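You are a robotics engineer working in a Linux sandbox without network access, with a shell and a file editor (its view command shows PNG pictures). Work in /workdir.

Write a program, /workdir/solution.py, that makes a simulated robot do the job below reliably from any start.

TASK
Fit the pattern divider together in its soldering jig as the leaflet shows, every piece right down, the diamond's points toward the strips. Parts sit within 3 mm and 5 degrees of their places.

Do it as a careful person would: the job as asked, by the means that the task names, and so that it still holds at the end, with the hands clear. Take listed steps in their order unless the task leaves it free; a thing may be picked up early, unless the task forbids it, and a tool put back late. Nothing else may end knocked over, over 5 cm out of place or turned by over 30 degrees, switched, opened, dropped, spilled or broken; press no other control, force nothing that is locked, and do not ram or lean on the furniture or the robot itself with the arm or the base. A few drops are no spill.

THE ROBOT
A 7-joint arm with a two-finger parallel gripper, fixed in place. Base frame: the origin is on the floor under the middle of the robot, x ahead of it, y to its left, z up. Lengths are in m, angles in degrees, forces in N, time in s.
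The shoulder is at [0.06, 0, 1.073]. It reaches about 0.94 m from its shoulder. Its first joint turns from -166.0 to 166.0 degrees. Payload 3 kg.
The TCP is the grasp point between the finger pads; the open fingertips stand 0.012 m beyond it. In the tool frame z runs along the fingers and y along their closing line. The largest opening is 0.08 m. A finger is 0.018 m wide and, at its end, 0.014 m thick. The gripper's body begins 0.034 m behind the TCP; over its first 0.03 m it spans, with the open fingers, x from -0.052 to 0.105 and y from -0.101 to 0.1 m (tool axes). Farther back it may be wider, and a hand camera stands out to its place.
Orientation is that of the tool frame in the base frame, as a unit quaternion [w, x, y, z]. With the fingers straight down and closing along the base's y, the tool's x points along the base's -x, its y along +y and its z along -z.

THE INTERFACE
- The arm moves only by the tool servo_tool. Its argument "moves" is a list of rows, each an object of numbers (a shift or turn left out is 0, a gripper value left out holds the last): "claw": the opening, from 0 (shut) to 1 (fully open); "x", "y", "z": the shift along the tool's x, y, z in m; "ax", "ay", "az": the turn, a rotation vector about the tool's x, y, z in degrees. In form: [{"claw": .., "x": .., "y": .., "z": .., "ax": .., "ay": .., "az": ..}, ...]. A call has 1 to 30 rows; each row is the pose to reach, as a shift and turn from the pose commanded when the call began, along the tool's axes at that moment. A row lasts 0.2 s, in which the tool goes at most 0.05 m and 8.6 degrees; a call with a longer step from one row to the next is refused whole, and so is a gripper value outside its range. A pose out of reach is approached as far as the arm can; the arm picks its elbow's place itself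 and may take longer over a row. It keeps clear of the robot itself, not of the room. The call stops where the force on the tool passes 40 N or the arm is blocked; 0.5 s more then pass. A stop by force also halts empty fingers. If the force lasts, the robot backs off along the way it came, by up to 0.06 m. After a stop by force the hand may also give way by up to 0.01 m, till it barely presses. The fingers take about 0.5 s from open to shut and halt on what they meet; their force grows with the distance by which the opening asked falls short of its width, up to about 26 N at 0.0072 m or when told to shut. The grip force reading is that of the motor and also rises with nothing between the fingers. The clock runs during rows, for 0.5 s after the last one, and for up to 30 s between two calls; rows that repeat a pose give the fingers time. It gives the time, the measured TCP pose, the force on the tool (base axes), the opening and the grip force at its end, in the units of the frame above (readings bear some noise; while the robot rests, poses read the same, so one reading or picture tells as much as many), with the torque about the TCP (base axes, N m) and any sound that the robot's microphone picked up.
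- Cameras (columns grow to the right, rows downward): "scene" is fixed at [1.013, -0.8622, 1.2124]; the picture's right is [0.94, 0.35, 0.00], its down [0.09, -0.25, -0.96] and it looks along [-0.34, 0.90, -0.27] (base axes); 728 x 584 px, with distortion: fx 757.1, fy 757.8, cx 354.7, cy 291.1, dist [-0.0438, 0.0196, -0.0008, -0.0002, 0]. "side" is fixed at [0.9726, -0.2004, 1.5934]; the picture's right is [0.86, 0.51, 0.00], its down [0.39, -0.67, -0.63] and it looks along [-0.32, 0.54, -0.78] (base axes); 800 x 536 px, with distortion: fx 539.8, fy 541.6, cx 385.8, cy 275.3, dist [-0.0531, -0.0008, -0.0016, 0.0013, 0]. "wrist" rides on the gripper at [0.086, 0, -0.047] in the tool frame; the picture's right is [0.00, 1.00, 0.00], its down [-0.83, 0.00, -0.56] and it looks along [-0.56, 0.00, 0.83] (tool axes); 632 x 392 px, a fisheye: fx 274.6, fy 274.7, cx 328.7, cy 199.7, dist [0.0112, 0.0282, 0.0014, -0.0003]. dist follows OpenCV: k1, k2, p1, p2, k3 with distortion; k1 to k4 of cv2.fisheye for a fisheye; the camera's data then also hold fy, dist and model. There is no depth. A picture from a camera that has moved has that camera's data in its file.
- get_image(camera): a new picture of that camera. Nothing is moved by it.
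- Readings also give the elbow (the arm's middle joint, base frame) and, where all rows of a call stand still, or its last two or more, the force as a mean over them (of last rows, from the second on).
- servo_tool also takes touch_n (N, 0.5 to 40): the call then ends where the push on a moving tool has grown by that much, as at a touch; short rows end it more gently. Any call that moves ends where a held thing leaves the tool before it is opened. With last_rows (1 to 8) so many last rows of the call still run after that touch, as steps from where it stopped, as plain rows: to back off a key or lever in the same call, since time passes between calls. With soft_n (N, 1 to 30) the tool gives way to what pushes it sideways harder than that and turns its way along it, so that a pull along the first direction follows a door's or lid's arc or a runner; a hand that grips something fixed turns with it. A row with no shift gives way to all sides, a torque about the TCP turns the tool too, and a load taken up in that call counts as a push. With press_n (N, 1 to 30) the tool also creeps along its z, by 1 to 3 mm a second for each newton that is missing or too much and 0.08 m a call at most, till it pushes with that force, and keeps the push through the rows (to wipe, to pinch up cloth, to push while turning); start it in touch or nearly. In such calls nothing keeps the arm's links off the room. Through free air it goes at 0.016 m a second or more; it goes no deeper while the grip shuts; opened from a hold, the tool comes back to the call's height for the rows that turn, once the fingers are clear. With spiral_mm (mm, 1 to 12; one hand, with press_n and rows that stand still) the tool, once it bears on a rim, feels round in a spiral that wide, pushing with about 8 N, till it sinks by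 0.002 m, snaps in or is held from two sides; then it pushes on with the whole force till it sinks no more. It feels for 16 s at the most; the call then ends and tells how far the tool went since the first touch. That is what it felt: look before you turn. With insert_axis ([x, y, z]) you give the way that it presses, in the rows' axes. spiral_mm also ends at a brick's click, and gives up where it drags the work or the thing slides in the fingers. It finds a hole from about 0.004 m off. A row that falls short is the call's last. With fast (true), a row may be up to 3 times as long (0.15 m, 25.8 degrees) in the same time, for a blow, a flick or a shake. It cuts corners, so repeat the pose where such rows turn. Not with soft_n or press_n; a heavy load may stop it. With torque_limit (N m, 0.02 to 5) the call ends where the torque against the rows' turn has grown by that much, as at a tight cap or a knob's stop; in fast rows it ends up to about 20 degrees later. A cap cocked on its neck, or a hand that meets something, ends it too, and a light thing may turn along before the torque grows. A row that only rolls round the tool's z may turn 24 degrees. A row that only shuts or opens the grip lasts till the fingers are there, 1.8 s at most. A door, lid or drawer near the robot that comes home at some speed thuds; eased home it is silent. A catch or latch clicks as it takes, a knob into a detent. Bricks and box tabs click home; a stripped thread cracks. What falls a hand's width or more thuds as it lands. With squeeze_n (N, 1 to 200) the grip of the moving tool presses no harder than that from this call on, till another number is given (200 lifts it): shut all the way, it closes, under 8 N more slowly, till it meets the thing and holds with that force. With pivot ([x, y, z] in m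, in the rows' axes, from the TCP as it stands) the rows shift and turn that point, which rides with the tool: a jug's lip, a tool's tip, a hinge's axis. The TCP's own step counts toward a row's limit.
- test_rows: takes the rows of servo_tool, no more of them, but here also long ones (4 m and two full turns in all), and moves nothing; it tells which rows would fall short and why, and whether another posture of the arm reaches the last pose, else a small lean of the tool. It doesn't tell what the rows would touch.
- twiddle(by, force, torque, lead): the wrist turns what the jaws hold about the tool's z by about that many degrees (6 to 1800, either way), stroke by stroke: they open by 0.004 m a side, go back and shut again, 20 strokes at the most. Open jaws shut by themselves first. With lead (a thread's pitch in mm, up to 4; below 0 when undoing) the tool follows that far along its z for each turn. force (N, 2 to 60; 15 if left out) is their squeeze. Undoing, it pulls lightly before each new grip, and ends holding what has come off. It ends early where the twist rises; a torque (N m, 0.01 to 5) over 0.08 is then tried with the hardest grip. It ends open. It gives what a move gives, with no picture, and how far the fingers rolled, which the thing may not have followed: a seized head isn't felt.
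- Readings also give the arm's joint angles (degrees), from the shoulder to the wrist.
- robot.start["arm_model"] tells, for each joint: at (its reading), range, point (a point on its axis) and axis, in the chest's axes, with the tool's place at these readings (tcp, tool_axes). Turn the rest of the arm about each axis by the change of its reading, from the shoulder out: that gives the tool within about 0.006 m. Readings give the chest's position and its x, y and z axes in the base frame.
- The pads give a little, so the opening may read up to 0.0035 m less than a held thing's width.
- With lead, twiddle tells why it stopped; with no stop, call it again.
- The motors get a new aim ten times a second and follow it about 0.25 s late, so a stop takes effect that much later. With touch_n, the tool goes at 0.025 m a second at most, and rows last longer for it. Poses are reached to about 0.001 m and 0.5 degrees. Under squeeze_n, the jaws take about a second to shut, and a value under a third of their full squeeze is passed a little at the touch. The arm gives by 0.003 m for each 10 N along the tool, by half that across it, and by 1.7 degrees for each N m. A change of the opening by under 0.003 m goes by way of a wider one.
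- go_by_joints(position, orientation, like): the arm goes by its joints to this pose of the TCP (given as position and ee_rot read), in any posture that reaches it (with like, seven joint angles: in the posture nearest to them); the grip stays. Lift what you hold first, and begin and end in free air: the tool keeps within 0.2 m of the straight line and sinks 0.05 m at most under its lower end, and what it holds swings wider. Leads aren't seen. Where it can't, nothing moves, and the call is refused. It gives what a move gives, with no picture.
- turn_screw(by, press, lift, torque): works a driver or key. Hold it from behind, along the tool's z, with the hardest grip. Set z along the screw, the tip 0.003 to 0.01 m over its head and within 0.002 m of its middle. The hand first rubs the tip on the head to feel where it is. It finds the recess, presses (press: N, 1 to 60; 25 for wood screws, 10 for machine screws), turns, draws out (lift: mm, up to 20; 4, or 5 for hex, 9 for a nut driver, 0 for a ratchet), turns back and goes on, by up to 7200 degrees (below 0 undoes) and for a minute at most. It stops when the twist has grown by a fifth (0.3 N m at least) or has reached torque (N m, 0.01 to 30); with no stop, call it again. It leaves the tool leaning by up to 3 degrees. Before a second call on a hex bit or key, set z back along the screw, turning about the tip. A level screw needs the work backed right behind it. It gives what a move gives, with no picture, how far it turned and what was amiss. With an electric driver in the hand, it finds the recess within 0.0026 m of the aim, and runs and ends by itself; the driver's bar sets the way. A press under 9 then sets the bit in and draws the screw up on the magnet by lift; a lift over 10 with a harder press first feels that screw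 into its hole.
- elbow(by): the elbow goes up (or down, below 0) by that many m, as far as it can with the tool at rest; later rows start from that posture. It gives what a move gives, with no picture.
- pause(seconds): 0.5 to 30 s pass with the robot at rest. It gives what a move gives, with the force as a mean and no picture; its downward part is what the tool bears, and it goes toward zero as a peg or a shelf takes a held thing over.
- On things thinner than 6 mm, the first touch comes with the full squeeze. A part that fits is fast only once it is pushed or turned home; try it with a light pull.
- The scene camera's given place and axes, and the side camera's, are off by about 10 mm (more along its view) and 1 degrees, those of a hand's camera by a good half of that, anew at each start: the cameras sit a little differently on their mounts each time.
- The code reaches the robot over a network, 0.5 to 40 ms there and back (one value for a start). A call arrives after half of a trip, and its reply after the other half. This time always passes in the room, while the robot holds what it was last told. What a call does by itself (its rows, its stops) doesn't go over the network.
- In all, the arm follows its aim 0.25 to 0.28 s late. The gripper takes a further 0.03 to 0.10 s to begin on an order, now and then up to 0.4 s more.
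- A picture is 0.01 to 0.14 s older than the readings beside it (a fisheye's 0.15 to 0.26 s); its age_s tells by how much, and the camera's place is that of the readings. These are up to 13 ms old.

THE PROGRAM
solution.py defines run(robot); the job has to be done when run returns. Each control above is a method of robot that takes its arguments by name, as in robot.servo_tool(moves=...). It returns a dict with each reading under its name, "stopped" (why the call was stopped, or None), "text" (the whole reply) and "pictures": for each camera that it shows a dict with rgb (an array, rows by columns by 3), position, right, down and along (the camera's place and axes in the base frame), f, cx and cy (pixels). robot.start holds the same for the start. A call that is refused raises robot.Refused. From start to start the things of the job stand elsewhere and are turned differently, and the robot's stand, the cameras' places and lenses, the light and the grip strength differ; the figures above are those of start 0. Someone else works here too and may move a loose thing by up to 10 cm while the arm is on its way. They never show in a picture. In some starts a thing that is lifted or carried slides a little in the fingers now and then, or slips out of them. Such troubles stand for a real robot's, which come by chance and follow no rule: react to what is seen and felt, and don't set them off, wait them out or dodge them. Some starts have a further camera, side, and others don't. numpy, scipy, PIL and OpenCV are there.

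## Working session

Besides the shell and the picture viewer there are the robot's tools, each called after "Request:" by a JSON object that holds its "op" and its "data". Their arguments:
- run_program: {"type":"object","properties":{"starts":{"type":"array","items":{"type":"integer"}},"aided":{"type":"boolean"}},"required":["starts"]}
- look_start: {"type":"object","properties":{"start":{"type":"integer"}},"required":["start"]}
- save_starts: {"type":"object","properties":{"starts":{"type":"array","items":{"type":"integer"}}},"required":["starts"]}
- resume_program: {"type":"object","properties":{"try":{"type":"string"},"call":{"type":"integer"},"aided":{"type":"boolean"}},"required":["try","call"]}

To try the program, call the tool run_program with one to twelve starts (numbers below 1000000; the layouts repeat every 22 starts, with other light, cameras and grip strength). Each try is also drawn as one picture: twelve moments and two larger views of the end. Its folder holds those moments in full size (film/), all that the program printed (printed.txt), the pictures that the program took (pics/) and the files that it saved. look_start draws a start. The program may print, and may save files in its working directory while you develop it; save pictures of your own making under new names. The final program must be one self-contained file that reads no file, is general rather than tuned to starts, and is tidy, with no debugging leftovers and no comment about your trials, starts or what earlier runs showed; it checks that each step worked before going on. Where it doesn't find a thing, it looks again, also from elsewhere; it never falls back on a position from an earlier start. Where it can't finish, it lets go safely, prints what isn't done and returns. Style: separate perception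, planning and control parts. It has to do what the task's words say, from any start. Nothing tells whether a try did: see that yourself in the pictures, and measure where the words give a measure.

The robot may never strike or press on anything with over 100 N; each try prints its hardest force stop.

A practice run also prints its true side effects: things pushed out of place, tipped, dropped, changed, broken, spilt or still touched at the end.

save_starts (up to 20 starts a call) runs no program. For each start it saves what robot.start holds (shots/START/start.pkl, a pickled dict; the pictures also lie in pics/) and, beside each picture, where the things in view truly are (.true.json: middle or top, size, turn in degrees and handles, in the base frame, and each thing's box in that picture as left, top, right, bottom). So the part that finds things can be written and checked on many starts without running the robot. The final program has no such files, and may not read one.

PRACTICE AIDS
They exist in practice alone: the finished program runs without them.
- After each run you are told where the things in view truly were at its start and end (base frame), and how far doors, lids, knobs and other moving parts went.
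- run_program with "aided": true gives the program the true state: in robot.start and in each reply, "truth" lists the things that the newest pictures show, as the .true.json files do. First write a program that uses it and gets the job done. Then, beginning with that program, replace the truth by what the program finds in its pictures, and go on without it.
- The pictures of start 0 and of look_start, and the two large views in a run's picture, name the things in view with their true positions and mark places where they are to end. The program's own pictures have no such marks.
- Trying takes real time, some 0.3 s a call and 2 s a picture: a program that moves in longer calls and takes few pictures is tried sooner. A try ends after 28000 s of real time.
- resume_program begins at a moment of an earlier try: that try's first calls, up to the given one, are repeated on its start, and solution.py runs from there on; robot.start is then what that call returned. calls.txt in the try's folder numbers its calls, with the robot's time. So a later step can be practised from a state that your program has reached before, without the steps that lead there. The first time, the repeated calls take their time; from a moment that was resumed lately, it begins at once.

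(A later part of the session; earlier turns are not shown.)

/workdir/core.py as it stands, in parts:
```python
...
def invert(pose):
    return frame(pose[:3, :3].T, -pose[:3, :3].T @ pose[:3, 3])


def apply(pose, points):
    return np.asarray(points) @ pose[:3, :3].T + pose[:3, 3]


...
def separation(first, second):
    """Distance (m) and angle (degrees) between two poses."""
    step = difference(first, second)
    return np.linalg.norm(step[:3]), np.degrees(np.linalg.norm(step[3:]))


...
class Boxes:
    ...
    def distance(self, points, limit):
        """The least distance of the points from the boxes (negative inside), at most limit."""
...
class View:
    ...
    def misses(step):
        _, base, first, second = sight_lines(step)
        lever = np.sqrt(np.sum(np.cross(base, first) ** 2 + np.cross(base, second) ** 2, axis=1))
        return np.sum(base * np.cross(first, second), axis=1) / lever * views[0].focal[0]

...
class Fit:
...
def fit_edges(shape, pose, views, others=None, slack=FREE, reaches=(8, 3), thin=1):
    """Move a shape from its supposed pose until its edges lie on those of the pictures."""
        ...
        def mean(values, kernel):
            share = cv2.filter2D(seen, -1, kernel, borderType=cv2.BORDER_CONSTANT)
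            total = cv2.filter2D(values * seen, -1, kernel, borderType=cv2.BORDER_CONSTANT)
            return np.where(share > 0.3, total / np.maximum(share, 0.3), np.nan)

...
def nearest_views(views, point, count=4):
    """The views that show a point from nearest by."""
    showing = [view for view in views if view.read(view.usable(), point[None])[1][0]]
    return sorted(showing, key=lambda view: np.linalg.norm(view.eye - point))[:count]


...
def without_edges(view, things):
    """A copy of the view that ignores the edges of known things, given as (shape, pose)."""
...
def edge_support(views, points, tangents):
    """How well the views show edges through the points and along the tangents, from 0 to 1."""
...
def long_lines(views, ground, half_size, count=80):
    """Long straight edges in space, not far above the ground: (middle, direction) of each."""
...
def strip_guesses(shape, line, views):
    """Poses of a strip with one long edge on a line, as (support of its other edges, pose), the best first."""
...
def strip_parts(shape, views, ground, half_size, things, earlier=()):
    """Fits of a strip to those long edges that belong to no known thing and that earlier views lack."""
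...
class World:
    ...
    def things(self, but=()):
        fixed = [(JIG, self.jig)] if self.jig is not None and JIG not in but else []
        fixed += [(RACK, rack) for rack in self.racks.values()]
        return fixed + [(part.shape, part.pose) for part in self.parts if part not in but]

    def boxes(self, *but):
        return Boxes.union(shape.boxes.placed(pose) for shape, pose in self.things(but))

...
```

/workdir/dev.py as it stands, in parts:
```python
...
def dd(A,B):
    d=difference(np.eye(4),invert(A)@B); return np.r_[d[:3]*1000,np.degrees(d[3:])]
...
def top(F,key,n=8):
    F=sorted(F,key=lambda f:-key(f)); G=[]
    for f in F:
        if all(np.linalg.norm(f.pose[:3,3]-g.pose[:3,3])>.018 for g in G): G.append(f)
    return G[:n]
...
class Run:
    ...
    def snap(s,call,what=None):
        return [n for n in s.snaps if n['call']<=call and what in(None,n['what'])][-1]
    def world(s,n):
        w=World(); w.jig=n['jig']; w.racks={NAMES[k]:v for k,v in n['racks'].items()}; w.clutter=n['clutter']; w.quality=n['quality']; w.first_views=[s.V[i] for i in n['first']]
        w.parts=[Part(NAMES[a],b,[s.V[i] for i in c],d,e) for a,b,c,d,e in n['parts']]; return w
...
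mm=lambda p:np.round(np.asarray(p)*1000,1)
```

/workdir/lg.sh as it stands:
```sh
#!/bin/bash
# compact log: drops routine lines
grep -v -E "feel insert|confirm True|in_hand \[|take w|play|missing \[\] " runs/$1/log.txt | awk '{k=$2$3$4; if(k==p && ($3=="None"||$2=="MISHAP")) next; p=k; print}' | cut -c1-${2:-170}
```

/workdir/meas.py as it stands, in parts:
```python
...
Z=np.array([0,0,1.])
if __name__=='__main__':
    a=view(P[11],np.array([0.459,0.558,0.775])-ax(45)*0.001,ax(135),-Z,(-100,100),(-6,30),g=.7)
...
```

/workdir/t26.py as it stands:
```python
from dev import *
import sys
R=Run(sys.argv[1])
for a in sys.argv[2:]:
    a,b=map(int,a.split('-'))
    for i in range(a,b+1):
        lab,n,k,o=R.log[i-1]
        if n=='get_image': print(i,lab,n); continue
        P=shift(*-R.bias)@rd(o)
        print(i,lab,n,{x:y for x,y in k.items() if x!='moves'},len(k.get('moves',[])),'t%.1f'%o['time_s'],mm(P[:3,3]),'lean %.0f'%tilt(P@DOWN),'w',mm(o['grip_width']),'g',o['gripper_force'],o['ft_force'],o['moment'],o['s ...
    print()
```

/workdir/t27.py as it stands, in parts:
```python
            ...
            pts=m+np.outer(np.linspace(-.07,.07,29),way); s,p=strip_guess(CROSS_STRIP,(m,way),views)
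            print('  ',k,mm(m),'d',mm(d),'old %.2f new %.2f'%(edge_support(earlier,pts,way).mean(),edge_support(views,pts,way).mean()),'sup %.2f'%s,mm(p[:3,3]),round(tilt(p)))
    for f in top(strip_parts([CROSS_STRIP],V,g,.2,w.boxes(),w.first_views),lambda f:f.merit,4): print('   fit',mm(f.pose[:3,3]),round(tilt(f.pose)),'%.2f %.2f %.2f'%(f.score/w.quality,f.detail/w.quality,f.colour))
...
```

```bash
cd /workdir && python3 t26.py 016_start6 86-100 168-180 239-251 | cut -c1-175; python3 t26.py 016_start7 197-209 | cut -c1-175
```

```text
86 set_down servo_tool {} 3 t153.1 [478.7 562.1 812.4] lean 4 w 25.6 g 22.2 [-0.6, 0.3, -0.4] [0.02, -0.01, 0.04] None 
87 set_down servo_tool {} 5 t154.6 [372.8 615.2 789.9] lean 0 w 25.6 g 22.3 [-0.3, -0.1, -1.1] [0.01, -0.05, 0.01] None 
88 set_down servo_tool {} 1 t155.3 [373.1 614.9 783.5] lean 0 w 25.6 g 23.2 [-0.2, -0.6, -0.1] [0.0, 0.0, 0.0] None 
89 set_down servo_tool {'touch_n': 3} 4 t156.6 [373.5 614.  769.2] lean 0 w 25.6 g 23.0 [-0.7, -0.1, -1.0] [0.01, -0.01, 0.02] None 
90 set_down servo_tool {'touch_n': 3} 13 t158.6 [373.8 614.6 765.6] lean 0 w 25.6 g 22.5 [0.7, 0.8, 0.4] [0.01, 0.01, 0.0] stopped in row 7: the force on the tool changed by a
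91 set_down servo_tool {'squeeze_n': 200} 3 t159.9 [373.8 614.7 765.6] lean 0 w 45.3 g 0.0 [0.2, 0.2, -1.1] [-0.01, -0.01, 0.01] None 
92 erect servo_tool {} 2 t160.9 [376.1 618.7 776.3] lean 0 w 58.3 g 0.0 [0.3, -0.3, -0.7] [0.02, -0.01, 0.03] None 
93 erect servo_tool {'touch_n': 3} 3 t162.0 [377.2 618.6 763.9] lean 0 w 58.3 g 0.0 [-0.5, -0.1, -0.7] [-0.02, 0.0, 0.01] None 
94 erect servo_tool {'touch_n': 3} 7 t164.0 [377.1 619.5 761.2] lean 0 w 58.2 g 0.1 [-0.3, 0.5, 1.6] [0.03, 0.0, -0.01] stopped in row 7: the force on the tool changed by as m
95 erect servo_tool {} 2 t164.9 [376.9 619.1 761.4] lean 0 w 58.3 g 0.1 [0.5, 0.3, 0.7] [-0.03, -0.02, 0.04] None 
96 erect servo_tool {'squeeze_n': 4} 3 t169.7 [376.9 618.4 761.4] lean 0 w 7.9 g 0.3 [0.0, 0.0, 0.5] [0.02, 0.0, -0.04] None 
97 erect servo_tool {'squeeze_n': 200} 4 t171.1 [375.3 618.2 762.4] lean 0 w 1.6 g 22.7 [-0.5, 0.5, 0.4] [-0.04, 0.01, 0.01] None 
98 erect servo_tool {'squeeze_n': 200} 3 t172.2 [375.3 618.2 762.4] lean 0 w 5.8 g 0.2 [0.8, -0.1, -0.6] [-0.01, 0.0, -0.04] None 
99 erect servo_tool {} 4 t173.5 [376.  618.2 775.3] lean 0 w 5.8 g 0.1 [-0.9, 0.1, 0.1] [0.01, -0.01, 0.0] None 
100 erect servo_tool {'squeeze_n': 200} 3 t174.6 [376.2 618.2 775.3] lean 0 w 1.5 g 22.7 [-0.7, -0.6, -0.1] [0.03, 0.05, 0.0] None 

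168 set_down servo_tool {} 20 t272.3 [372.5 615.8 785.5] lean 0 w 25.3 g 22.8 [0.9, 0.4, -0.5] [0.01, 0.01, -0.05] None 
169 set_down servo_tool {} 1 t273.0 [373.5 614.5 783.2] lean 0 w 25.3 g 22.6 [0.3, -0.3, -1.1] [0.0, 0.0, 0.01] None 
170 set_down servo_tool {'touch_n': 3} 4 t274.4 [374.  614.4 769.5] lean 0 w 25.3 g 23.7 [-0.1, 0.0, -0.4] [-0.03, 0.01, 0.02] None 
171 set_down servo_tool {'touch_n': 3} 13 t276.4 [373.6 614.5 766.2] lean 0 w 25.3 g 23.1 [-0.1, -0.1, 0.3] [0.06, 0.08, -0.02] stopped in row 7: the force on the tool changed
172 set_down servo_tool {'squeeze_n': 200} 3 t277.7 [373.7 614.5 766.2] lean 0 w 45.4 g 0.2 [-0.6, 0.2, -0.1] [-0.03, 0.0, 0.01] None 
173 erect servo_tool {} 2 t278.6 [376.3 618.7 775.5] lean 0 w 58.1 g 0.0 [-0.2, 0.2, 0.2] [0.0, 0.0, -0.03] None 
174 erect servo_tool {'touch_n': 3} 3 t279.7 [377.4 619.3 766.1] lean 0 w 58.1 g 0.0 [0.4, 0.3, 0.0] [-0.02, -0.02, -0.01] None 
175 erect servo_tool {'touch_n': 3} 9 t281.4 [377.  619.3 761.6] lean 0 w 58.1 g 0.1 [-0.9, 0.5, 0.1] [0.0, 0.05, -0.01] stopped in row 6: the force on the tool changed by as 
176 erect servo_tool {} 2 t282.4 [376.9 619.2 762.6] lean 0 w 58.1 g 0.1 [-0.4, -0.2, -0.4] [0.0, -0.02, 0.01] None 
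177 erect servo_tool {'squeeze_n': 4} 3 t288.3 [375.3 617.9 761.7] lean 0 w 47.5 g 3.5 [-3.3, -5.0, 0.5] [-0.01, 0.1, 0.01] None 
178 erect servo_tool {'squeeze_n': 200} 3 t289.4 [375.9 618.  762.5] lean 0 w 25.4 g 23.0 [-3.4, -2.3, 0.6] [-0.02, 0.05, -0.18] None 
179 let_go servo_tool {'squeeze_n': 200} 3 t291.1 [375.8 617.8 762.3] lean 0 w 55.5 g 0.0 [0.5, 0.1, -0.2] [0.02, 0.04, 0.04] None 
180 let_go servo_tool {} 3 t292.2 [376.5 619.3 799.4] lean 0 w 55.5 g 0.0 [-1.4, -0.1, -0.4] [0.03, -0.01, 0.0] None 

239 set_down servo_tool {} 2 t380.9 [373.9 615.8 792.5] lean 0 w 25.6 g 8.6 [-1.0, -0.7, -1.2] [0.0, -0.02, -0.01] None 
240 set_down servo_tool {} 1 t381.6 [373.2 614.7 790.2] lean 0 w 25.6 g 8.0 [-0.8, 0.0, -0.5] [0.02, 0.0, -0.03] None 
241 set_down servo_tool {'touch_n': 3} 4 t383.0 [372.2 613.6 775.5] lean 0 w 25.6 g 8.6 [-0.2, -0.4, -1.3] [-0.01, -0.02, -0.02] None 
242 set_down servo_tool {'touch_n': 3} 12 t385.9 [372.7 615.1 763.7] lean 0 w 25.6 g 7.8 [0.5, 0.1, -0.9] [-0.01, 0.0, 0.01] None 
243 set_down servo_tool {'squeeze_n': 200} 3 t387.2 [372.6 615.  763.7] lean 0 w 45.7 g 0.1 [-0.1, -0.1, 0.0] [0.02, -0.02, -0.01] None 
244 erect servo_tool {} 2 t388.1 [376.8 619.3 776.5] lean 0 w 57.8 g 0.2 [0.3, -0.2, 0.1] [0.0, 0.0, 0.0] None 
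245 erect servo_tool {'touch_n': 3} 3 t389.3 [376.8 618.3 764.1] lean 0 w 57.8 g 0.1 [-0.3, 0.0, 0.2] [0.03, -0.02, -0.01] None 
246 erect servo_tool {'touch_n': 3} 7 t391.3 [378.  619.4 761.6] lean 0 w 57.8 g 0.0 [0.2, -0.3, -0.1] [-0.02, 0.01, -0.01] stopped in row 7: the force on the tool changed by 
247 erect servo_tool {} 2 t392.2 [376.8 618.4 762.3] lean 0 w 57.8 g 0.1 [-0.6, -0.6, -0.8] [0.03, 0.0, 0.04] None 
248 erect servo_tool {'squeeze_n': 4} 3 t395.3 [375.9 618.2 761.4] lean 0 w 25.8 g 2.3 [-3.3, -3.6, 0.1] [-0.01, -0.03, -0.04] None 
249 erect servo_tool {'squeeze_n': 200} 4 t396.6 [375.9 617.5 761.9] lean 0 w 25.2 g 21.7 [-2.8, -1.5, 0.9] [0.01, 0.06, -0.17] None 
250 let_go servo_tool {'squeeze_n': 200} 3 t397.9 [376.  618.4 762.8] lean 1 w 55.3 g 0.0 [0.1, 0.0, -0.4] [0.0, 0.0, -0.01] None 
251 let_go servo_tool {} 3 t399.1 [376.9 619.1 797.5] lean 0 w 55.3 g 0.0 [-0.7, -0.3, -0.4] [-0.01, 0.01, 0.02] None 

197 set_down servo_tool {} 14 t316.4 [371.3 543.9 796.7] lean 12 w 25.8 g 8.0 [0.6, -0.6, -0.4] [0.03, 0.0, 0.02] None 
198 set_down servo_tool {} 1 t317.1 [372.9 542.2 789.6] lean 12 w 25.8 g 8.3 [-0.6, 1.3, -1.2] [0.02, 0.02, 0.02] None 
199 set_down servo_tool {'touch_n': 3} 4 t318.5 [374.1 543.1 777.1] lean 11 w 25.8 g 8.2 [-0.6, 0.9, -0.4] [0.01, -0.02, -0.03] None 
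200 set_down servo_tool {'touch_n': 3} 14 t320.3 [373.8 542.3 772.9] lean 11 w 25.8 g 8.1 [0.1, -0.4, -0.5] [0.0, 0.01, 0.0] stopped in row 7: the force on the tool changed by
201 set_down servo_tool {'squeeze_n': 200} 3 t321.7 [373.8 542.3 772.9] lean 11 w 45.6 g 0.2 [0.0, 0.2, -0.8] [0.05, -0.02, 0.02] None 
202 erect servo_tool {} 3 t322.8 [377.4 547.5 776.7] lean 0 w 57.5 g 0.0 [0.3, -0.2, -0.2] [0.05, -0.01, 0.01] None 
203 erect servo_tool {'touch_n': 3} 3 t324.0 [376.1 548.3 766.2] lean 0 w 57.5 g 0.0 [0.0, 0.8, -0.6] [0.0, 0.01, -0.03] None 
204 erect servo_tool {'touch_n': 3} 9 t326.1 [376.5 547.2 761.4] lean 0 w 57.5 g 0.1 [0.1, 0.5, 0.0] [-0.02, 0.02, -0.04] stopped in row 8: the force on the tool changed by as
205 erect servo_tool {} 2 t327.1 [376.1 548.5 761.5] lean 0 w 57.5 g 0.0 [0.8, -0.5, 0.8] [0.03, -0.02, 0.02] None 
206 erect servo_tool {'squeeze_n': 4} 3 t333.0 [374.5 547.1 761.4] lean 0 w 47.9 g 4.5 [-3.9, -5.3, 1.2] [0.03, -0.01, 0.02] None 
207 erect servo_tool {'squeeze_n': 200} 4 t334.4 [375.5 546.7 762. ] lean 0 w 25.1 g 29.2 [-4.1, -2.1, 0.0] [-0.03, 0.02, -0.25] None 
208 let_go servo_tool {'squeeze_n': 200} 3 t336.1 [375.5 546.5 761.9] lean 0 w 55.2 g 0.0 [-0.1, 0.4, -0.2] [-0.01, 0.02, 0.01] None 
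209 let_go servo_tool {} 3 t337.3 [376.1 546.  796.8] lean 0 w 55.2 g 0.0 [0.2, -0.2, -0.4] [0.0, -0.03, 0.05] None 
```

```bash
cd /workdir
cat > t30.py <<'EOF'
from dev import *
import sys
CASES={'016_start5':[(206,216),(276,286),(301,311),(342,352),(368,378),(410,468),(420,468),(592,830),(602,830),(651,830),(773,830)],'016_start10':[(75,112),(84,112),(93,112),(127,137),(167,177),(192,202),(232,242),(271,437),(299,437),(347,437)],'016_start6':[(221,230),(260,269)],'016_start7':[(134,152),(143,152)]}
def cases(names):
  for name in names:
    R=Run(name)
    for call,later in CASES[name]:
        n=R.snap(call,'update'); w=R.world(n); V=[R.V[i] for i in n['views']]; g=np.r_[n['middle'][:2],w.ground]
        w2=R.world(R.snap(later,'plan')); T=w2.parts[-1]
        yield name,call,R,w,V,g,T
if __name__=='__main__':
  for name,call,R,w,V,g,T in cases(sys.argv[1:]):
    sh=T.shape; views=nearest_views(V,g,5); earlier=nearest_views(w.first_views,g,5); fresh=[without_edges(v,w.things()) for v in views]
    f=fit_edges(sh,T.pose,fresh,w.boxes(),reaches=(5,3)); print(name,call,'dist',mm(np.linalg.norm(T.place-g)),'true fit %.2f %.2f %.2f %d w%d'%(f.score/w.quality,f.detail/w.quality,f.colour,f.seen,f.witnesses),'moved',mm(separation(f.pose,T.pose)[0]),'gap',mm(w.boxes().distance(apply(f.pose,sh.skin),.01)))
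    L=long_lines(fresh,g,.2)
    for k,(m,way) in enumerate(L):
        l=apply(invert(f.pose),m+np.outer((-.05,.05),way))
        if np.all(np.hypot(l[:,1],np.abs(l[:,2])-.013)<.004):
            pts=m+np.outer(np.linspace(-.07,.07,29),way); G=strip_guesses(sh,(m,way),views)
            print('    line',k,len(L),'slide',mm(l[:,0].mean()),'old %.2f new %.2f'%(edge_support(earlier,pts,way).mean(),edge_support(views,pts,way).mean()),[(round(s,2),np.round(dd(f.pose,p)[:3]).astype(int).tolist()) for s,p in G[:3]])
    print('    best',' | '.join('%s %.2f %.2f %.2f %d'%(np.round(dd(f.pose,q.pose)[:3]).astype(int),q.score/w.quality,q.detail/w.quality,q.colour,q.seen) for q in top(strip_parts(sh,V,g,.2,w.things(),w.first_views),lambda f:f.merit,2)))
EOF
(python3 t30.py 016_start5 016_start7 > o1.txt & python3 t30.py 016_start10 016_start6 > o2.txt; wait; cat o1.txt o2.txt | sed 's/np.float..//g' | cut -c1-190)
```

```text
016_start5 206 dist 31.5 true fit 1.17 1.13 0.69 1983 w3 moved 0.3 gap -0.0
    best [  3 -20  -7] 0.60 0.35 0.61 2155 | [-28 -22 -10] 0.34 0.24 0.46 1976
016_start5 276 dist 30.9 true fit 1.18 1.12 0.66 2181 w3 moved 0.1 gap -0.2
    best [ -7 -19  -6] 0.48 0.27 0.58 2339 | [ -70   34 -190] 0.41 0.38 0.00 1345
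016_start5 301 dist 30.6 true fit 1.18 1.12 0.61 1884 w3 moved 0.3 gap -0.2
    best [ 40 -19 -29] 0.59 0.29 0.02 1158 | [ 39   1 -21] 0.41 0.23 0.04 707
016_start5 342 dist 33.2 true fit 1.17 1.13 0.75 1504 w3 moved 1.8 gap 2.0
    best [ 55 131 -99] 0.35 0.28 0.00 1636 | [ 39 142 -81] 0.33 0.26 0.00 1808
016_start5 368 dist 42.2 true fit 1.18 1.16 0.76 1307 w3 moved 0.4 gap 1.7
    best [ 75 -92 -58] 0.62 0.54 0.00 1609 | [ 72 -57 -33] 0.73 0.78 0.00 1580
016_start5 410 dist 43.6 true fit 1.13 1.12 0.73 1762 w3 moved 0.2 gap 1.2
    best [ -38 -167  -26] 0.33 0.29 0.00 1830 | [ -54 -162  -47] 0.30 0.28 0.00 1579
016_start5 420 dist 119.9 true fit 0.90 0.69 0.55 1143 w3 moved 1.4 gap -0.7
    line 10 45 slide 10.1 old 0.37 new 0.83 [((0.34), [17, -4, 0]), ((0.25), [34, -1, 25]), ((0.02), [39, 10, 18])]
    best [ 2 -3  0] 0.92 0.56 0.28 1323 | [21  1  6] 0.64 0.41 0.40 1470
016_start5 592 dist 52.0 true fit 1.10 1.06 0.72 1627 w3 moved 0.2 gap -0.3
    line 12 64 slide -12.3 old 0.30 new 0.91 [((0.78), [0, 2, 1]), ((0.6), [-26, 9, -2]), ((0.55), [-30, -6, -23])]
    line 36 64 slide -10.1 old 0.43 new 0.84 [((0.55), [0, 0, 0]), ((0.38), [3, -8, 2]), ((0.35), [0, 6, 2])]
    line 62 64 slide 30.3 old 0.27 new 0.82 [((0.35), [0, 7, 0]), ((0.32), [0, -5, 2]), ((0.28), [59, 9, 22])]
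    best [0 0 0] 1.12 1.10 0.71 1518 | [-41   5  -2] 0.70 0.47 0.54 1471
016_start5 602 dist 118.6 true fit 1.11 0.85 0.36 832 w3 moved 0.8 gap -0.2
    line 3 22 slide -9.0 old 0.38 new 0.83 [((0.71), [1, 1, -1]), ((0.47), [-30, 0, 24]), ((0.01), [-39, -11, 10])]
    best [1 0 0] 1.15 1.07 0.37 926 | [-18   0   0] 1.05 0.89 0.41 924
016_start5 651 dist 71.9 true fit 1.14 1.13 0.75 1690 w3 moved 0.4 gap -0.4
    best [-90  73  -2] 0.68 0.79 0.00 1780 | [-103   86   33] 0.61 0.27 0.00 2025
016_start5 773 dist 71.9 true fit 1.09 1.08 0.72 1527 w3 moved 0.4 gap -0.2
    best [ 22 206 -39] 0.41 0.35 0.00 1521 | [  6 208 -19] 0.37 0.27 0.00 1635
016_start7 134 dist 47.3 true fit 1.13 1.06 0.99 1447 w3 moved 0.2 gap 0.1
    line 3 63 slide 0.1 old 0.13 new 0.95 [((0.21), [14, -7, 23]), ((0.17), [-7, 9, 2]), ((0.15), [11, -11, 10])]
    line 5 63 slide 0.5 old 0.37 new 0.92 [((0.24), [14, -14, 9]), ((0.18), [0, 3, 0]), ((0.16), [10, -9, 23])]
    line 7 63 slide 2.0 old 0.36 new 0.91 [((0.27), [-9, -14, 15]), ((0.16), [32, -3, 28]), ((0.16), [0, -5, 3])]
    best [0 0 0] 1.13 1.07 0.99 1439 | [-136 -129  -33] 0.67 0.85 0.57 1068
016_start7 143 dist 307.8 true fit 0.98 1.16 0.96 171 w1 moved 0.5 gap 0.3
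    best [-248  187  -44] 1.01 0.85 0.72 840 | [-223  150  -23] 1.00 0.81 0.82 904
016_start10 75 dist 142.0 true fit 1.08 1.08 0.82 1181 w3 moved 0.4 gap -0.3
    best [243  57 -71] 0.33 0.26 0.00 1146 | [280 106 -59] 0.58 0.31 0.00 899
016_start10 84 dist 120.0 true fit 1.13 1.14 0.83 1459 w3 moved 0.3 gap -0.2
    best [ 14  12 -69] 0.67 0.43 0.20 448 | [-193  -53  -33] 0.41 0.33 0.05 1951
016_start10 93 dist 153.1 true fit 1.05 1.10 0.83 1048 w3 moved 0.6 gap -0.5
    best [253  66 -79] 0.26 0.21 0.01 1477 | [ 219   20 -160] 0.29 0.15 0.00 1364
016_start10 127 dist 22.1 true fit 1.14 1.09 0.82 1618 w3 moved 0.8 gap -0.1
    best [ 3 21 -8] 0.53 0.36 0.72 1624 | [-33  21 -21] 0.42 0.43 0.22 1440
016_start10 167 dist 21.5 true fit 1.11 1.09 0.84 1724 w3 moved 0.3 gap -0.1
    best [-46 -47 -94] 0.50 0.66 0.24 191 | [192  31  46] 0.57 0.28 0.00 996
016_start10 192 dist 18.5 true fit 1.13 1.06 0.83 1559 w3 moved 0.2 gap -0.2
    best [-26 -14 -46] 0.40 0.24 0.07 1039 | [-44 -13 -27] 0.54 0.53 0.01 1296
016_start10 232 dist 18.9 true fit 1.13 1.10 0.87 1645 w3 moved 0.5 gap -0.4
    best [ 56  21 -73] 0.66 0.40 0.25 575 | [-93 -61  45] 0.31 0.20 0.05 1495
016_start10 271 dist 14.2 true fit 0.37 0.57 0.65 1886 w3 moved 2.2 gap -1.2
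    best [ 71  21 -86] 0.53 0.30 0.09 1211 | [-79 -63  73] 0.36 0.35 0.10 1434
016_start10 299 dist 52.8 true fit 0.41 0.61 0.70 1884 w3 moved 2.4 gap -0.9
    best [-41 -44 -22] 0.48 0.51 0.47 1594 | [-130  -40   -5] 0.39 0.37 0.05 2015
016_start10 347 dist 179.3 true fit 0.50 0.65 0.86 740 w3 moved 2.8 gap -1.7
    best [-187  -11  -19] 0.75 0.48 0.00 1337 | [  60   31 -106] 0.56 0.80 0.00 569
016_start6 221 dist 0.5 true fit 1.06 1.09 0.69 2193 w3 moved 0.8 gap -1.8
    best [60 56 69] 0.41 0.31 0.14 1825 | [69 48 22] 0.38 0.30 0.10 1934
016_start6 260 dist 0.9 true fit 1.08 1.09 0.69 2106 w3 moved 1.3 gap -2.0
    best [178  -1  51] 0.66 1.01 0.00 486 | [165 -21  83] 0.44 0.29 0.00 1150
```

```bash
cd /workdir && wc -l src/*.py && cat build.sh ed.py && ls
```

```text
   164 src/a_geom.py
   191 src/b_models.py
   205 src/c_percep.py
    94 src/d1_fit.py
   265 src/d2_find.py
   229 src/d3_world.py
   448 src/e_plan.py
   323 src/f_control.py
   194 src/g_job.py
  2113 total
#!/bin/bash
cd /workdir; cat src/[a-z]*_*.py > core.py
if [ "$1" = final ]; then cp core.py solution.py; elif [ -n "$1" ]; then cat core.py "$@" > solution.py; fi
def sub(path,a,b):
    path='src/'+path if not path.endswith('xd.py') else path
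    s=open(path).read(); assert s.count(a)==1,(path,a,s.count(a)); open(path,'w').write(s.replace(a,b))
def cut(path,a,b,new):
    """replace from marker a up to (not including) marker b"""
    path='src/'+path; s=open(path).read(); assert s.count(a)==1,(path,a,s.count(a)); i=s.index(a); j=len(s) if b is None else s.index(b,i+1)
    open(path,'w').write(s[:i]+new+s[j:])
H.pkl
ba.py
build.sh
cal007.pkl
core.py
dev.py
dump.py
e1.py
e2.py
e3.py
e4.py
e5.py
e6.py
ed.py
h0.npy
lg.sh
lib0.py
m.py
meas.py
mkres.py
o1.txt
o2.txt
p.out
pics
runs
s0.pkl
shots
solution.py
src
src_v013
start0
t1.py
t10.py
t11.py
t12.py
t13.py
t14.py
t15.py
t16.py
t17.py
t18.py
t19.py
t2.py
t20.py
t21.py
t22.py
t23.py
t24.py
t25.py
t26.py
t27.py
t28.py
t29.py
t3.py
t30.py
t4.py
t5.py
t6.py
t7.py
t8.py
t9.py
v
x1.py
x2.py
x3.py
xd.py
xe.py
xh.py
xi.py
xr.py
```

```bash
cd /workdir && cat src/a_geom.py src/b_models.py
```

```text
"""Fit the pattern divider together in its soldering jig.

The program has five parts: geometry, part models, perception, planning and control; the job
itself follows at the end. Poses are 4 x 4 matrices in the base frame, lengths are in metres.
"""
import copy
import itertools
from dataclasses import dataclass, field

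import cv2
import numpy as np
from scipy import ndimage, optimize, signal
from scipy.spatial import cKDTree
from scipy.spatial.transform import Rotation

# =============================================================================================
# Geometry
# =============================================================================================

MM = 0.001
UP = np.array([0.0, 0.0, 1.0])


def frame(rotation=None, position=None):
    pose = np.eye(4)
    if rotation is not None:
        pose[:3, :3] = rotation
    if position is not None:
        pose[:3, 3] = position
    return pose


def shift(x=0.0, y=0.0, z=0.0):
    return frame(position=(x, y, z))


def turn(axis, degrees):
    return frame(Rotation.from_euler(axis, degrees, degrees=True).as_matrix())


def raised(pose, height):
    return shift(z=height) @ pose


def invert(pose):
    return frame(pose[:3, :3].T, -pose[:3, :3].T @ pose[:3, 3])


def apply(pose, points):
    return np.asarray(points) @ pose[:3, :3].T + pose[:3, 3]


def nudge(pose, step):
    """The pose after a shift (step[:3]) and a turn about its own origin (step[3:]), base axes."""
    return frame(Rotation.from_rotvec(step[3:]).as_matrix() @ pose[:3, :3], pose[:3, 3] + step[:3])


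def difference(start, end):
    """The step that nudges start to end."""
    spin = Rotation.from_matrix(end[:3, :3] @ start[:3, :3].T).as_rotvec()
    return np.r_[end[:3, 3] - start[:3, 3], spin]


def separation(first, second):
    """Distance (m) and angle (degrees) between two poses."""
    step = difference(first, second)
    return np.linalg.norm(step[:3]), np.degrees(np.linalg.norm(step[3:]))


def unit(vectors):
    return vectors / np.maximum(np.linalg.norm(vectors, axis=-1, keepdims=True), 1e-12)


def heading(vector):
    return np.degrees(np.arctan2(vector[1], vector[0]))


def tilt(pose):
    """Degrees between the pose's z axis and the vertical."""
    return np.degrees(np.arccos(np.clip(pose[2, 2], -1, 1)))


def wrap(degrees, period=360.0):
    return (degrees + period / 2) % period - period / 2


class Boxes:
    """A set of oriented boxes, for lines of sight and for clearances."""

    def __init__(self, poses=(), halves=()):
        self.poses = np.reshape(poses, (-1, 4, 4))
        self.halves = np.reshape(halves, (-1, 3))

    @classmethod
    def spanning(cls, *spans):
        """Boxes given as (x0, x1, y0, y1, z0, z1) in millimetres."""
        spans = np.reshape(spans, (-1, 3, 2)) * MM
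        return cls([frame(position=middle) for middle in spans.mean(2)], np.ptp(spans, axis=2) / 2)

    @classmethod
    def union(cls, sets):
        sets = [cls(), *sets]
        return cls(np.concatenate([s.poses for s in sets]), np.concatenate([s.halves for s in sets]))

    def placed(self, pose):
        return Boxes(pose @ self.poses, self.halves)

    def near(self, points, reach):
        """Those boxes that may come within reach of the points' bounding box."""
        extent = np.einsum("bij,bj->bi", np.abs(self.poses[:, :3, :3]), self.halves) + reach
        middles = self.poses[:, :3, 3]
        keep = np.all((middles + extent > points.min(0)) & (middles - extent < points.max(0)), 1)
        return Boxes(self.poses[keep], self.halves[keep])

    def local(self, points):
        """The points in each box's axes, as boxes by axes by points."""
        turns = self.poses[:, :3, :3].transpose(0, 2, 1)
        return turns @ points.T - turns @ self.poses[:, :3, 3:]

    def crossings(self, starts, rays, margin):
        """Where lines, given in each box's axes, enter and leave the boxes grown by a margin."""
        rays, half = np.where(np.abs(rays) < 1e-9, 1e-9, rays), self.halves[..., None] + margin
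        first, second = (-half - starts) / rays, (half - starts) / rays
        return np.minimum(first, second).max(1), np.maximum(first, second).min(1)

    def hide(self, points, eye):
        """Which points cannot be seen from the eye."""
        if not len(points):
            return np.zeros(0, bool)
        boxes = self.near(np.vstack([points, eye]), 0.0)
        starts = boxes.local(points + unit(eye - points) * 0.5 * MM)
        enter, leave = boxes.crossings(starts, boxes.local(eye[None]) - starts, -0.25 * MM)
        return np.any((enter < leave) & (leave > 0) & (enter < 1), axis=0)

    def headroom(self, points, margin):
        """How far the boxes must rise to pass over all the points with a margin."""
        enter, leave = self.crossings(self.local(points), -self.poses[:, 2, :3, None], margin)
        return leave[enter < leave].max(initial=-np.inf)

    def corners(self):
        signs = np.array(list(itertools.product((-1, 1), repeat=3)))
        return (signs * self.halves[:, None]) @ self.poses[:, :3, :3].transpose(0, 2, 1) + self.poses[:, None, :3, 3]

    def bottom(self):
        return self.corners()[..., 2].min()

    def distance(self, points, limit):
        """The least distance of the points from the boxes (negative inside), at most limit."""
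        boxes = self.near(points, limit)
        if not len(boxes.poses):
            return limit
        excess = np.abs(boxes.local(points)) - boxes.halves[..., None]
        signed = np.linalg.norm(np.maximum(excess, 0), axis=1) + np.minimum(excess.max(1), 0)
        return min(limit, signed.min())

    def skin(self, spacing):
        """Points spread over the boxes' surfaces."""
        points = []
        for pose, half in zip(self.poses, self.halves):
            ticks = [np.linspace(-1, 1, int(np.ceil(2 * h / spacing)) + 1) for h in half]
            grid = np.stack(np.meshgrid(*ticks), -1).reshape(-1, 3)
            points.append(apply(pose, grid[np.abs(grid).max(1) > 0.999] * half))
        return np.concatenate(points)


# =============================================================================================
# Models of the parts and of the hand (sizes in millimetres, origins in the parts' middles)
# =============================================================================================

GRID = (-75, -25, 25, 75)       # where the strips run in the jig
RACK_SLOTS = (-63, -21, 21, 63)
PART_HEIGHT = 26 * MM           # of strips, rings and diamond
JIG_FLOOR = 20 * MM             # above the jig's underside, which is its origin
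COMB_HEIGHT = 12 * MM
RAIL_HEIGHT = 10.5 * MM
RAIL_END = 78 * MM              # from the middle of a rack


class Shape:
    """A part as edge samples (for fitting) and boxes (for sight lines and clearances)."""

    def __init__(self, name, colour, boxes):
        self.name, self.colour, self.boxes = name, colour, boxes
        self.edges = np.zeros((0, 4, 3))    # point, tangent, and the normals of the two faces
        self.skin = boxes.skin(6 * MM)
        self.patches = {colour: self.skin[::len(self.skin) // 150 + 1]}     # surface points by colour

    def add_prism(self, axes, outline, low, high, spacing=3.0):
        """Edges of an anticlockwise outline in two axes, drawn out along the third."""
        basis = np.eye(3)[["xyz".index(axis) for axis in axes]]
        corners = np.array(outline, float) @ basis[:2]
        sides = np.roll(corners, -1, 0) - corners
        normals = unit(sides @ basis[:2].T[:, ::-1] * (1, -1)) @ basis[:2]
        samples = []

        def add(start, span, first, second):
            count = int(np.linalg.norm(span) / spacing + 0.6)
            for k in range(count):
                samples.append([(start + span * (k + 0.5) / count) * MM, unit(span), first, second])

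        for i, corner in enumerate(corners):
            add(corner + basis[2] * low, sides[i], normals[i], -basis[2])
            add(corner + basis[2] * high, sides[i], normals[i], basis[2])
            add(corner + basis[2] * low, basis[2] * (high - low), normals[i], normals[i - 1])
        self.edges = np.concatenate([self.edges, samples])
        return self


def rectangle(a0, a1, b0, b1):
    return [(a0, b0), (a1, b0), (a1, b1), (a0, b1)]


def rounded(a0, a1, b0, b1, radius):
    outline = []
    for k, (a, b) in enumerate(rectangle(a0 + radius, a1 - radius, b0 + radius, b1 - radius)):
        for angle in np.radians(180 + 90 * k + np.array([0, 22.5, 45, 67.5, 90])):
            outline.append((a + radius * np.cos(angle), b + radius * np.sin(angle)))
    return outline


def slotted(half_length, low, high, depth, width, chamfer):
    """Outline of a plate with four chamfered slots in its upper edge."""
    outline = [(-half_length, low), (half_length, low), (half_length, high)]
    for middle in GRID[::-1]:
        side = [(width / 2 + chamfer, high), (width / 2, high - 1.3 * chamfer), (width / 2, high - depth)]
        outline += [(middle + a, b) for a, b in side] + [(middle - a, b) for a, b in side[::-1]]
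    return outline + [(-half_length, high)]


def teeth(half_length, width):
    """The stretches between the four slots."""
    ends = [-half_length] + [m + s * width / 2 for m in GRID for s in (-1, 1)] + [half_length]
    return list(zip(ends[::2], ends[1::2]))


def strip_shape(name, colour, half_length, slots_up):
    sign = 1 if slots_up else -1
    spans = [(-half_length, half_length, -1, 1, -13 * sign, -0.5 * sign)]
    spans += [(a, b, -1, 1, -13, 13) for a, b in teeth(half_length, 3.4)]
    outline = [(a, sign * b) for a, b in slotted(half_length, -13, 13, 13.5, 3.4, 1.6)][::sign]
    return Shape(name, colour, Boxes.spanning(*spans)).add_prism("xzy", outline, -1, 1, 2.5)


def tube_shape(name, sides, width, wall):
    """A short upright tube whose section is a regular polygon, width across its flats."""
    count = min(sides, 16)
    apothem = width / 2 * np.cos(np.pi / count) / np.cos(np.pi / sides)
    half = ((wall / 2, apothem * np.tan(np.pi / count), 13),) * count
    poses = [turn("z", 360 * k / count) @ shift(x=(apothem - wall / 2) * MM) for k in range(count)]
    shape = Shape(name, "copper", Boxes(poses, np.array(half) * MM))
    angles = 2 * np.pi * (np.arange(sides) + 0.5) / sides
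    circle = np.c_[np.cos(angles), np.sin(angles)] / np.cos(np.pi / sides)
    shape.add_prism("xyz", circle * width / 2, -13, 13, 2.5)
    return shape.add_prism("xyz", circle[::-1] * (width / 2 - wall), -13, 13, 2.5)


def jig_shape():
    spans = [(-108, 108, -100, 100, 0, 19), (-106, 106, -98, 98, 0, 20)]
    spans += [(s * 85, s * 95.5, a, b, 20, 32) for s in (-1, 1) for a, b in teeth(95, 3.4)]
    spans += [(s * 96, s * 104, -95, 95, 20, 32) for s in (-1, 1)]
    shape = Shape("jig", "tin", Boxes.spanning(*spans))
    shape.add_prism("xyz", rectangle(-107.7, 107.7, -99.7, 99.7), 0.5, 19.3, 4.0)
    for low, high in ((85, 95.5), (-95.5, -85)):
        shape.add_prism("yzx", slotted(95, 20, 32, 11.9, 3.4, 1.8), low, high)
    for low, high in ((96.8, 103.7), (-103.7, -96.8)):
        shape.add_prism("xyz", rectangle(low, high, -95, 95), 20, 32, 4.0)
    return shape


def handle_shape():
    """The bridge runs along x; its two channel feet run along y."""
    spans = [(-43, 43, -9, 9, 19, 27), (-43, 43, -5, 5, 15, 31), (-43, 43, -7.5, 7.5, 16.5, 29.5),
             (-76, 76, -6, 6, 13, 15)]
    for s in (-1, 1):
        spans += [(s * 74, s * 76, -6, 6, -21, 15), (s * 71, s * 79, -23, 23, -22, -21),
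                  (s * 71, s * 73, -23, 23, -31, -21), (s * 77, s * 79, -23, 23, -31, -21)]
    shape = Shape("handle", "red", Boxes.spanning(*spans))
    along = np.abs(shape.skin[:, 0])
    shape.patches = {"red": shape.skin[along < 42 * MM][::7], "brass": shape.skin[along > 48 * MM][::7]}
    shape.add_prism("yzx", rounded(-9, 9, 15, 31, 4), -43.5, 43.5)
    arch = [(74, -21), (76, -21), (76, 15), (-76, 15), (-76, -21), (-74, -21), (-74, 13), (74, 13)]
    shape.add_prism("xzy", arch, -6, 6)
    channel = [(2, -31), (4, -31), (4, -21), (-4, -21), (-4, -31), (-2, -31), (-2, -22), (2, -22)]
    for middle in (-75, 75):
        shape.add_prism("xzy", [(middle + a, b) for a, b in channel], -23, 23, 2.5)
    return shape


def rack_shape():
    """Two rails on the board, with the strips' slots across them. The origin is on the board."""
    ends = [-78] + [middle + side for middle in RACK_SLOTS for side in (-2, 2)] + [78]
    spans = [(x - 5, x + 5, a, b, 0, 10.5) for x in (-50, 50) for a, b in zip(ends[::2], ends[1::2])]
    shape = Shape("rack", "copper", Boxes.spanning(*spans))
    for span in spans:
        shape.add_prism("xyz", rectangle(*span[:4]), *span[4:])
    return shape


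JIG = jig_shape()
RACK = rack_shape()
LONG_STRIP = strip_shape("long strip", "brass", 95, slots_up=True)
CROSS_STRIP = strip_shape("cross strip", "tin", 83, slots_up=False)
RING = tube_shape("ring", 48, 46, 2)
DIAMOND = tube_shape("diamond", 4, 32, 2)
HANDLE = handle_shape()
STRIPS, TUBES = (LONG_STRIP, CROSS_STRIP), (RING, DIAMOND)

LEVEL_IN_JIG = JIG_FLOOR + PART_HEIGHT / 2
SEATS = {   # the parts' poses in the jig, in the order of the leaflet
    LONG_STRIP: [shift(0, y * MM, LEVEL_IN_JIG) for y in GRID],
    CROSS_STRIP: [shift(x * MM, 0, LEVEL_IN_JIG) @ turn("z", 90) for x in GRID],
    RING: [shift(x * MM, y * MM, LEVEL_IN_JIG) for x in (-50, 50) for y in (-50, 50)],
    DIAMOND: [shift(z=LEVEL_IN_JIG) @ turn("z", 45)],
    HANDLE: [shift(z=LEVEL_IN_JIG + 35 * MM) @ turn("z", 90)],
}
RIM = {     # how far over its seat a part is stopped if it misses its slots or its cell
    LONG_STRIP: COMB_HEIGHT, CROSS_STRIP: PART_HEIGHT, RING: PART_HEIGHT, DIAMOND: PART_HEIGHT, HANDLE: 9 * MM,
}


def variants(shape, pose):
    """The poses in which the shape looks just as it does in this one."""
    step = {RING: 15, DIAMOND: 90}.get(shape, 180)
    flips = (0, 180) if shape in TUBES else (0,)
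    return [pose @ turn("x", flip) @ turn("z", angle) for flip in flips for angle in range(0, 360, step)]


def rack_slots(rack):
    return [rack @ shift(0, y * MM, PART_HEIGHT / 2) for y in RACK_SLOTS]


DOWN = turn("y", 180)           # the tool with its fingers straight down
FULL_OPENING = 80 * MM
FULL_SQUEEZE = 200              # N, which is no limit
FINGERTIP = 12 * MM             # beyond the TCP
CAMERA_PLACE = np.array([0.086, 0.0, -0.047])
CAMERA_AXIS = unit(np.array([-0.56, 0.0, 0.83]))
PALM = Boxes.spanning((-26, 26, -102, 102, -64, -34), (-34, 34, -104, 104, -110, -64),
                      (-54, -26, -20, 20, -85, -38), (72, 112, -18, 18, -78, -34),
                      (-50, 50, -50, 50, -220, -110))


def finger_boxes(opening, margin=0.0):
    gap, m = opening / MM / 2, margin / MM
    spans = []
    for s in (-1, 1):
        spans += [(-9 - m, 9 + m, s * (gap - m), s * (gap + 14 + m), -10, 12 + m),
                  (-10 - m, 10 + m, s * (gap + 5 - m), s * (gap + 21 + m), -19, -9),
                  (-11 - m, 11 + m, s * (gap + 5 - m), s * (gap + 27 + m), -36, -18)]
    return Boxes.spanning(*spans)


def hand_boxes(opening):
    return Boxes.union([PALM, finger_boxes(opening)])
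```

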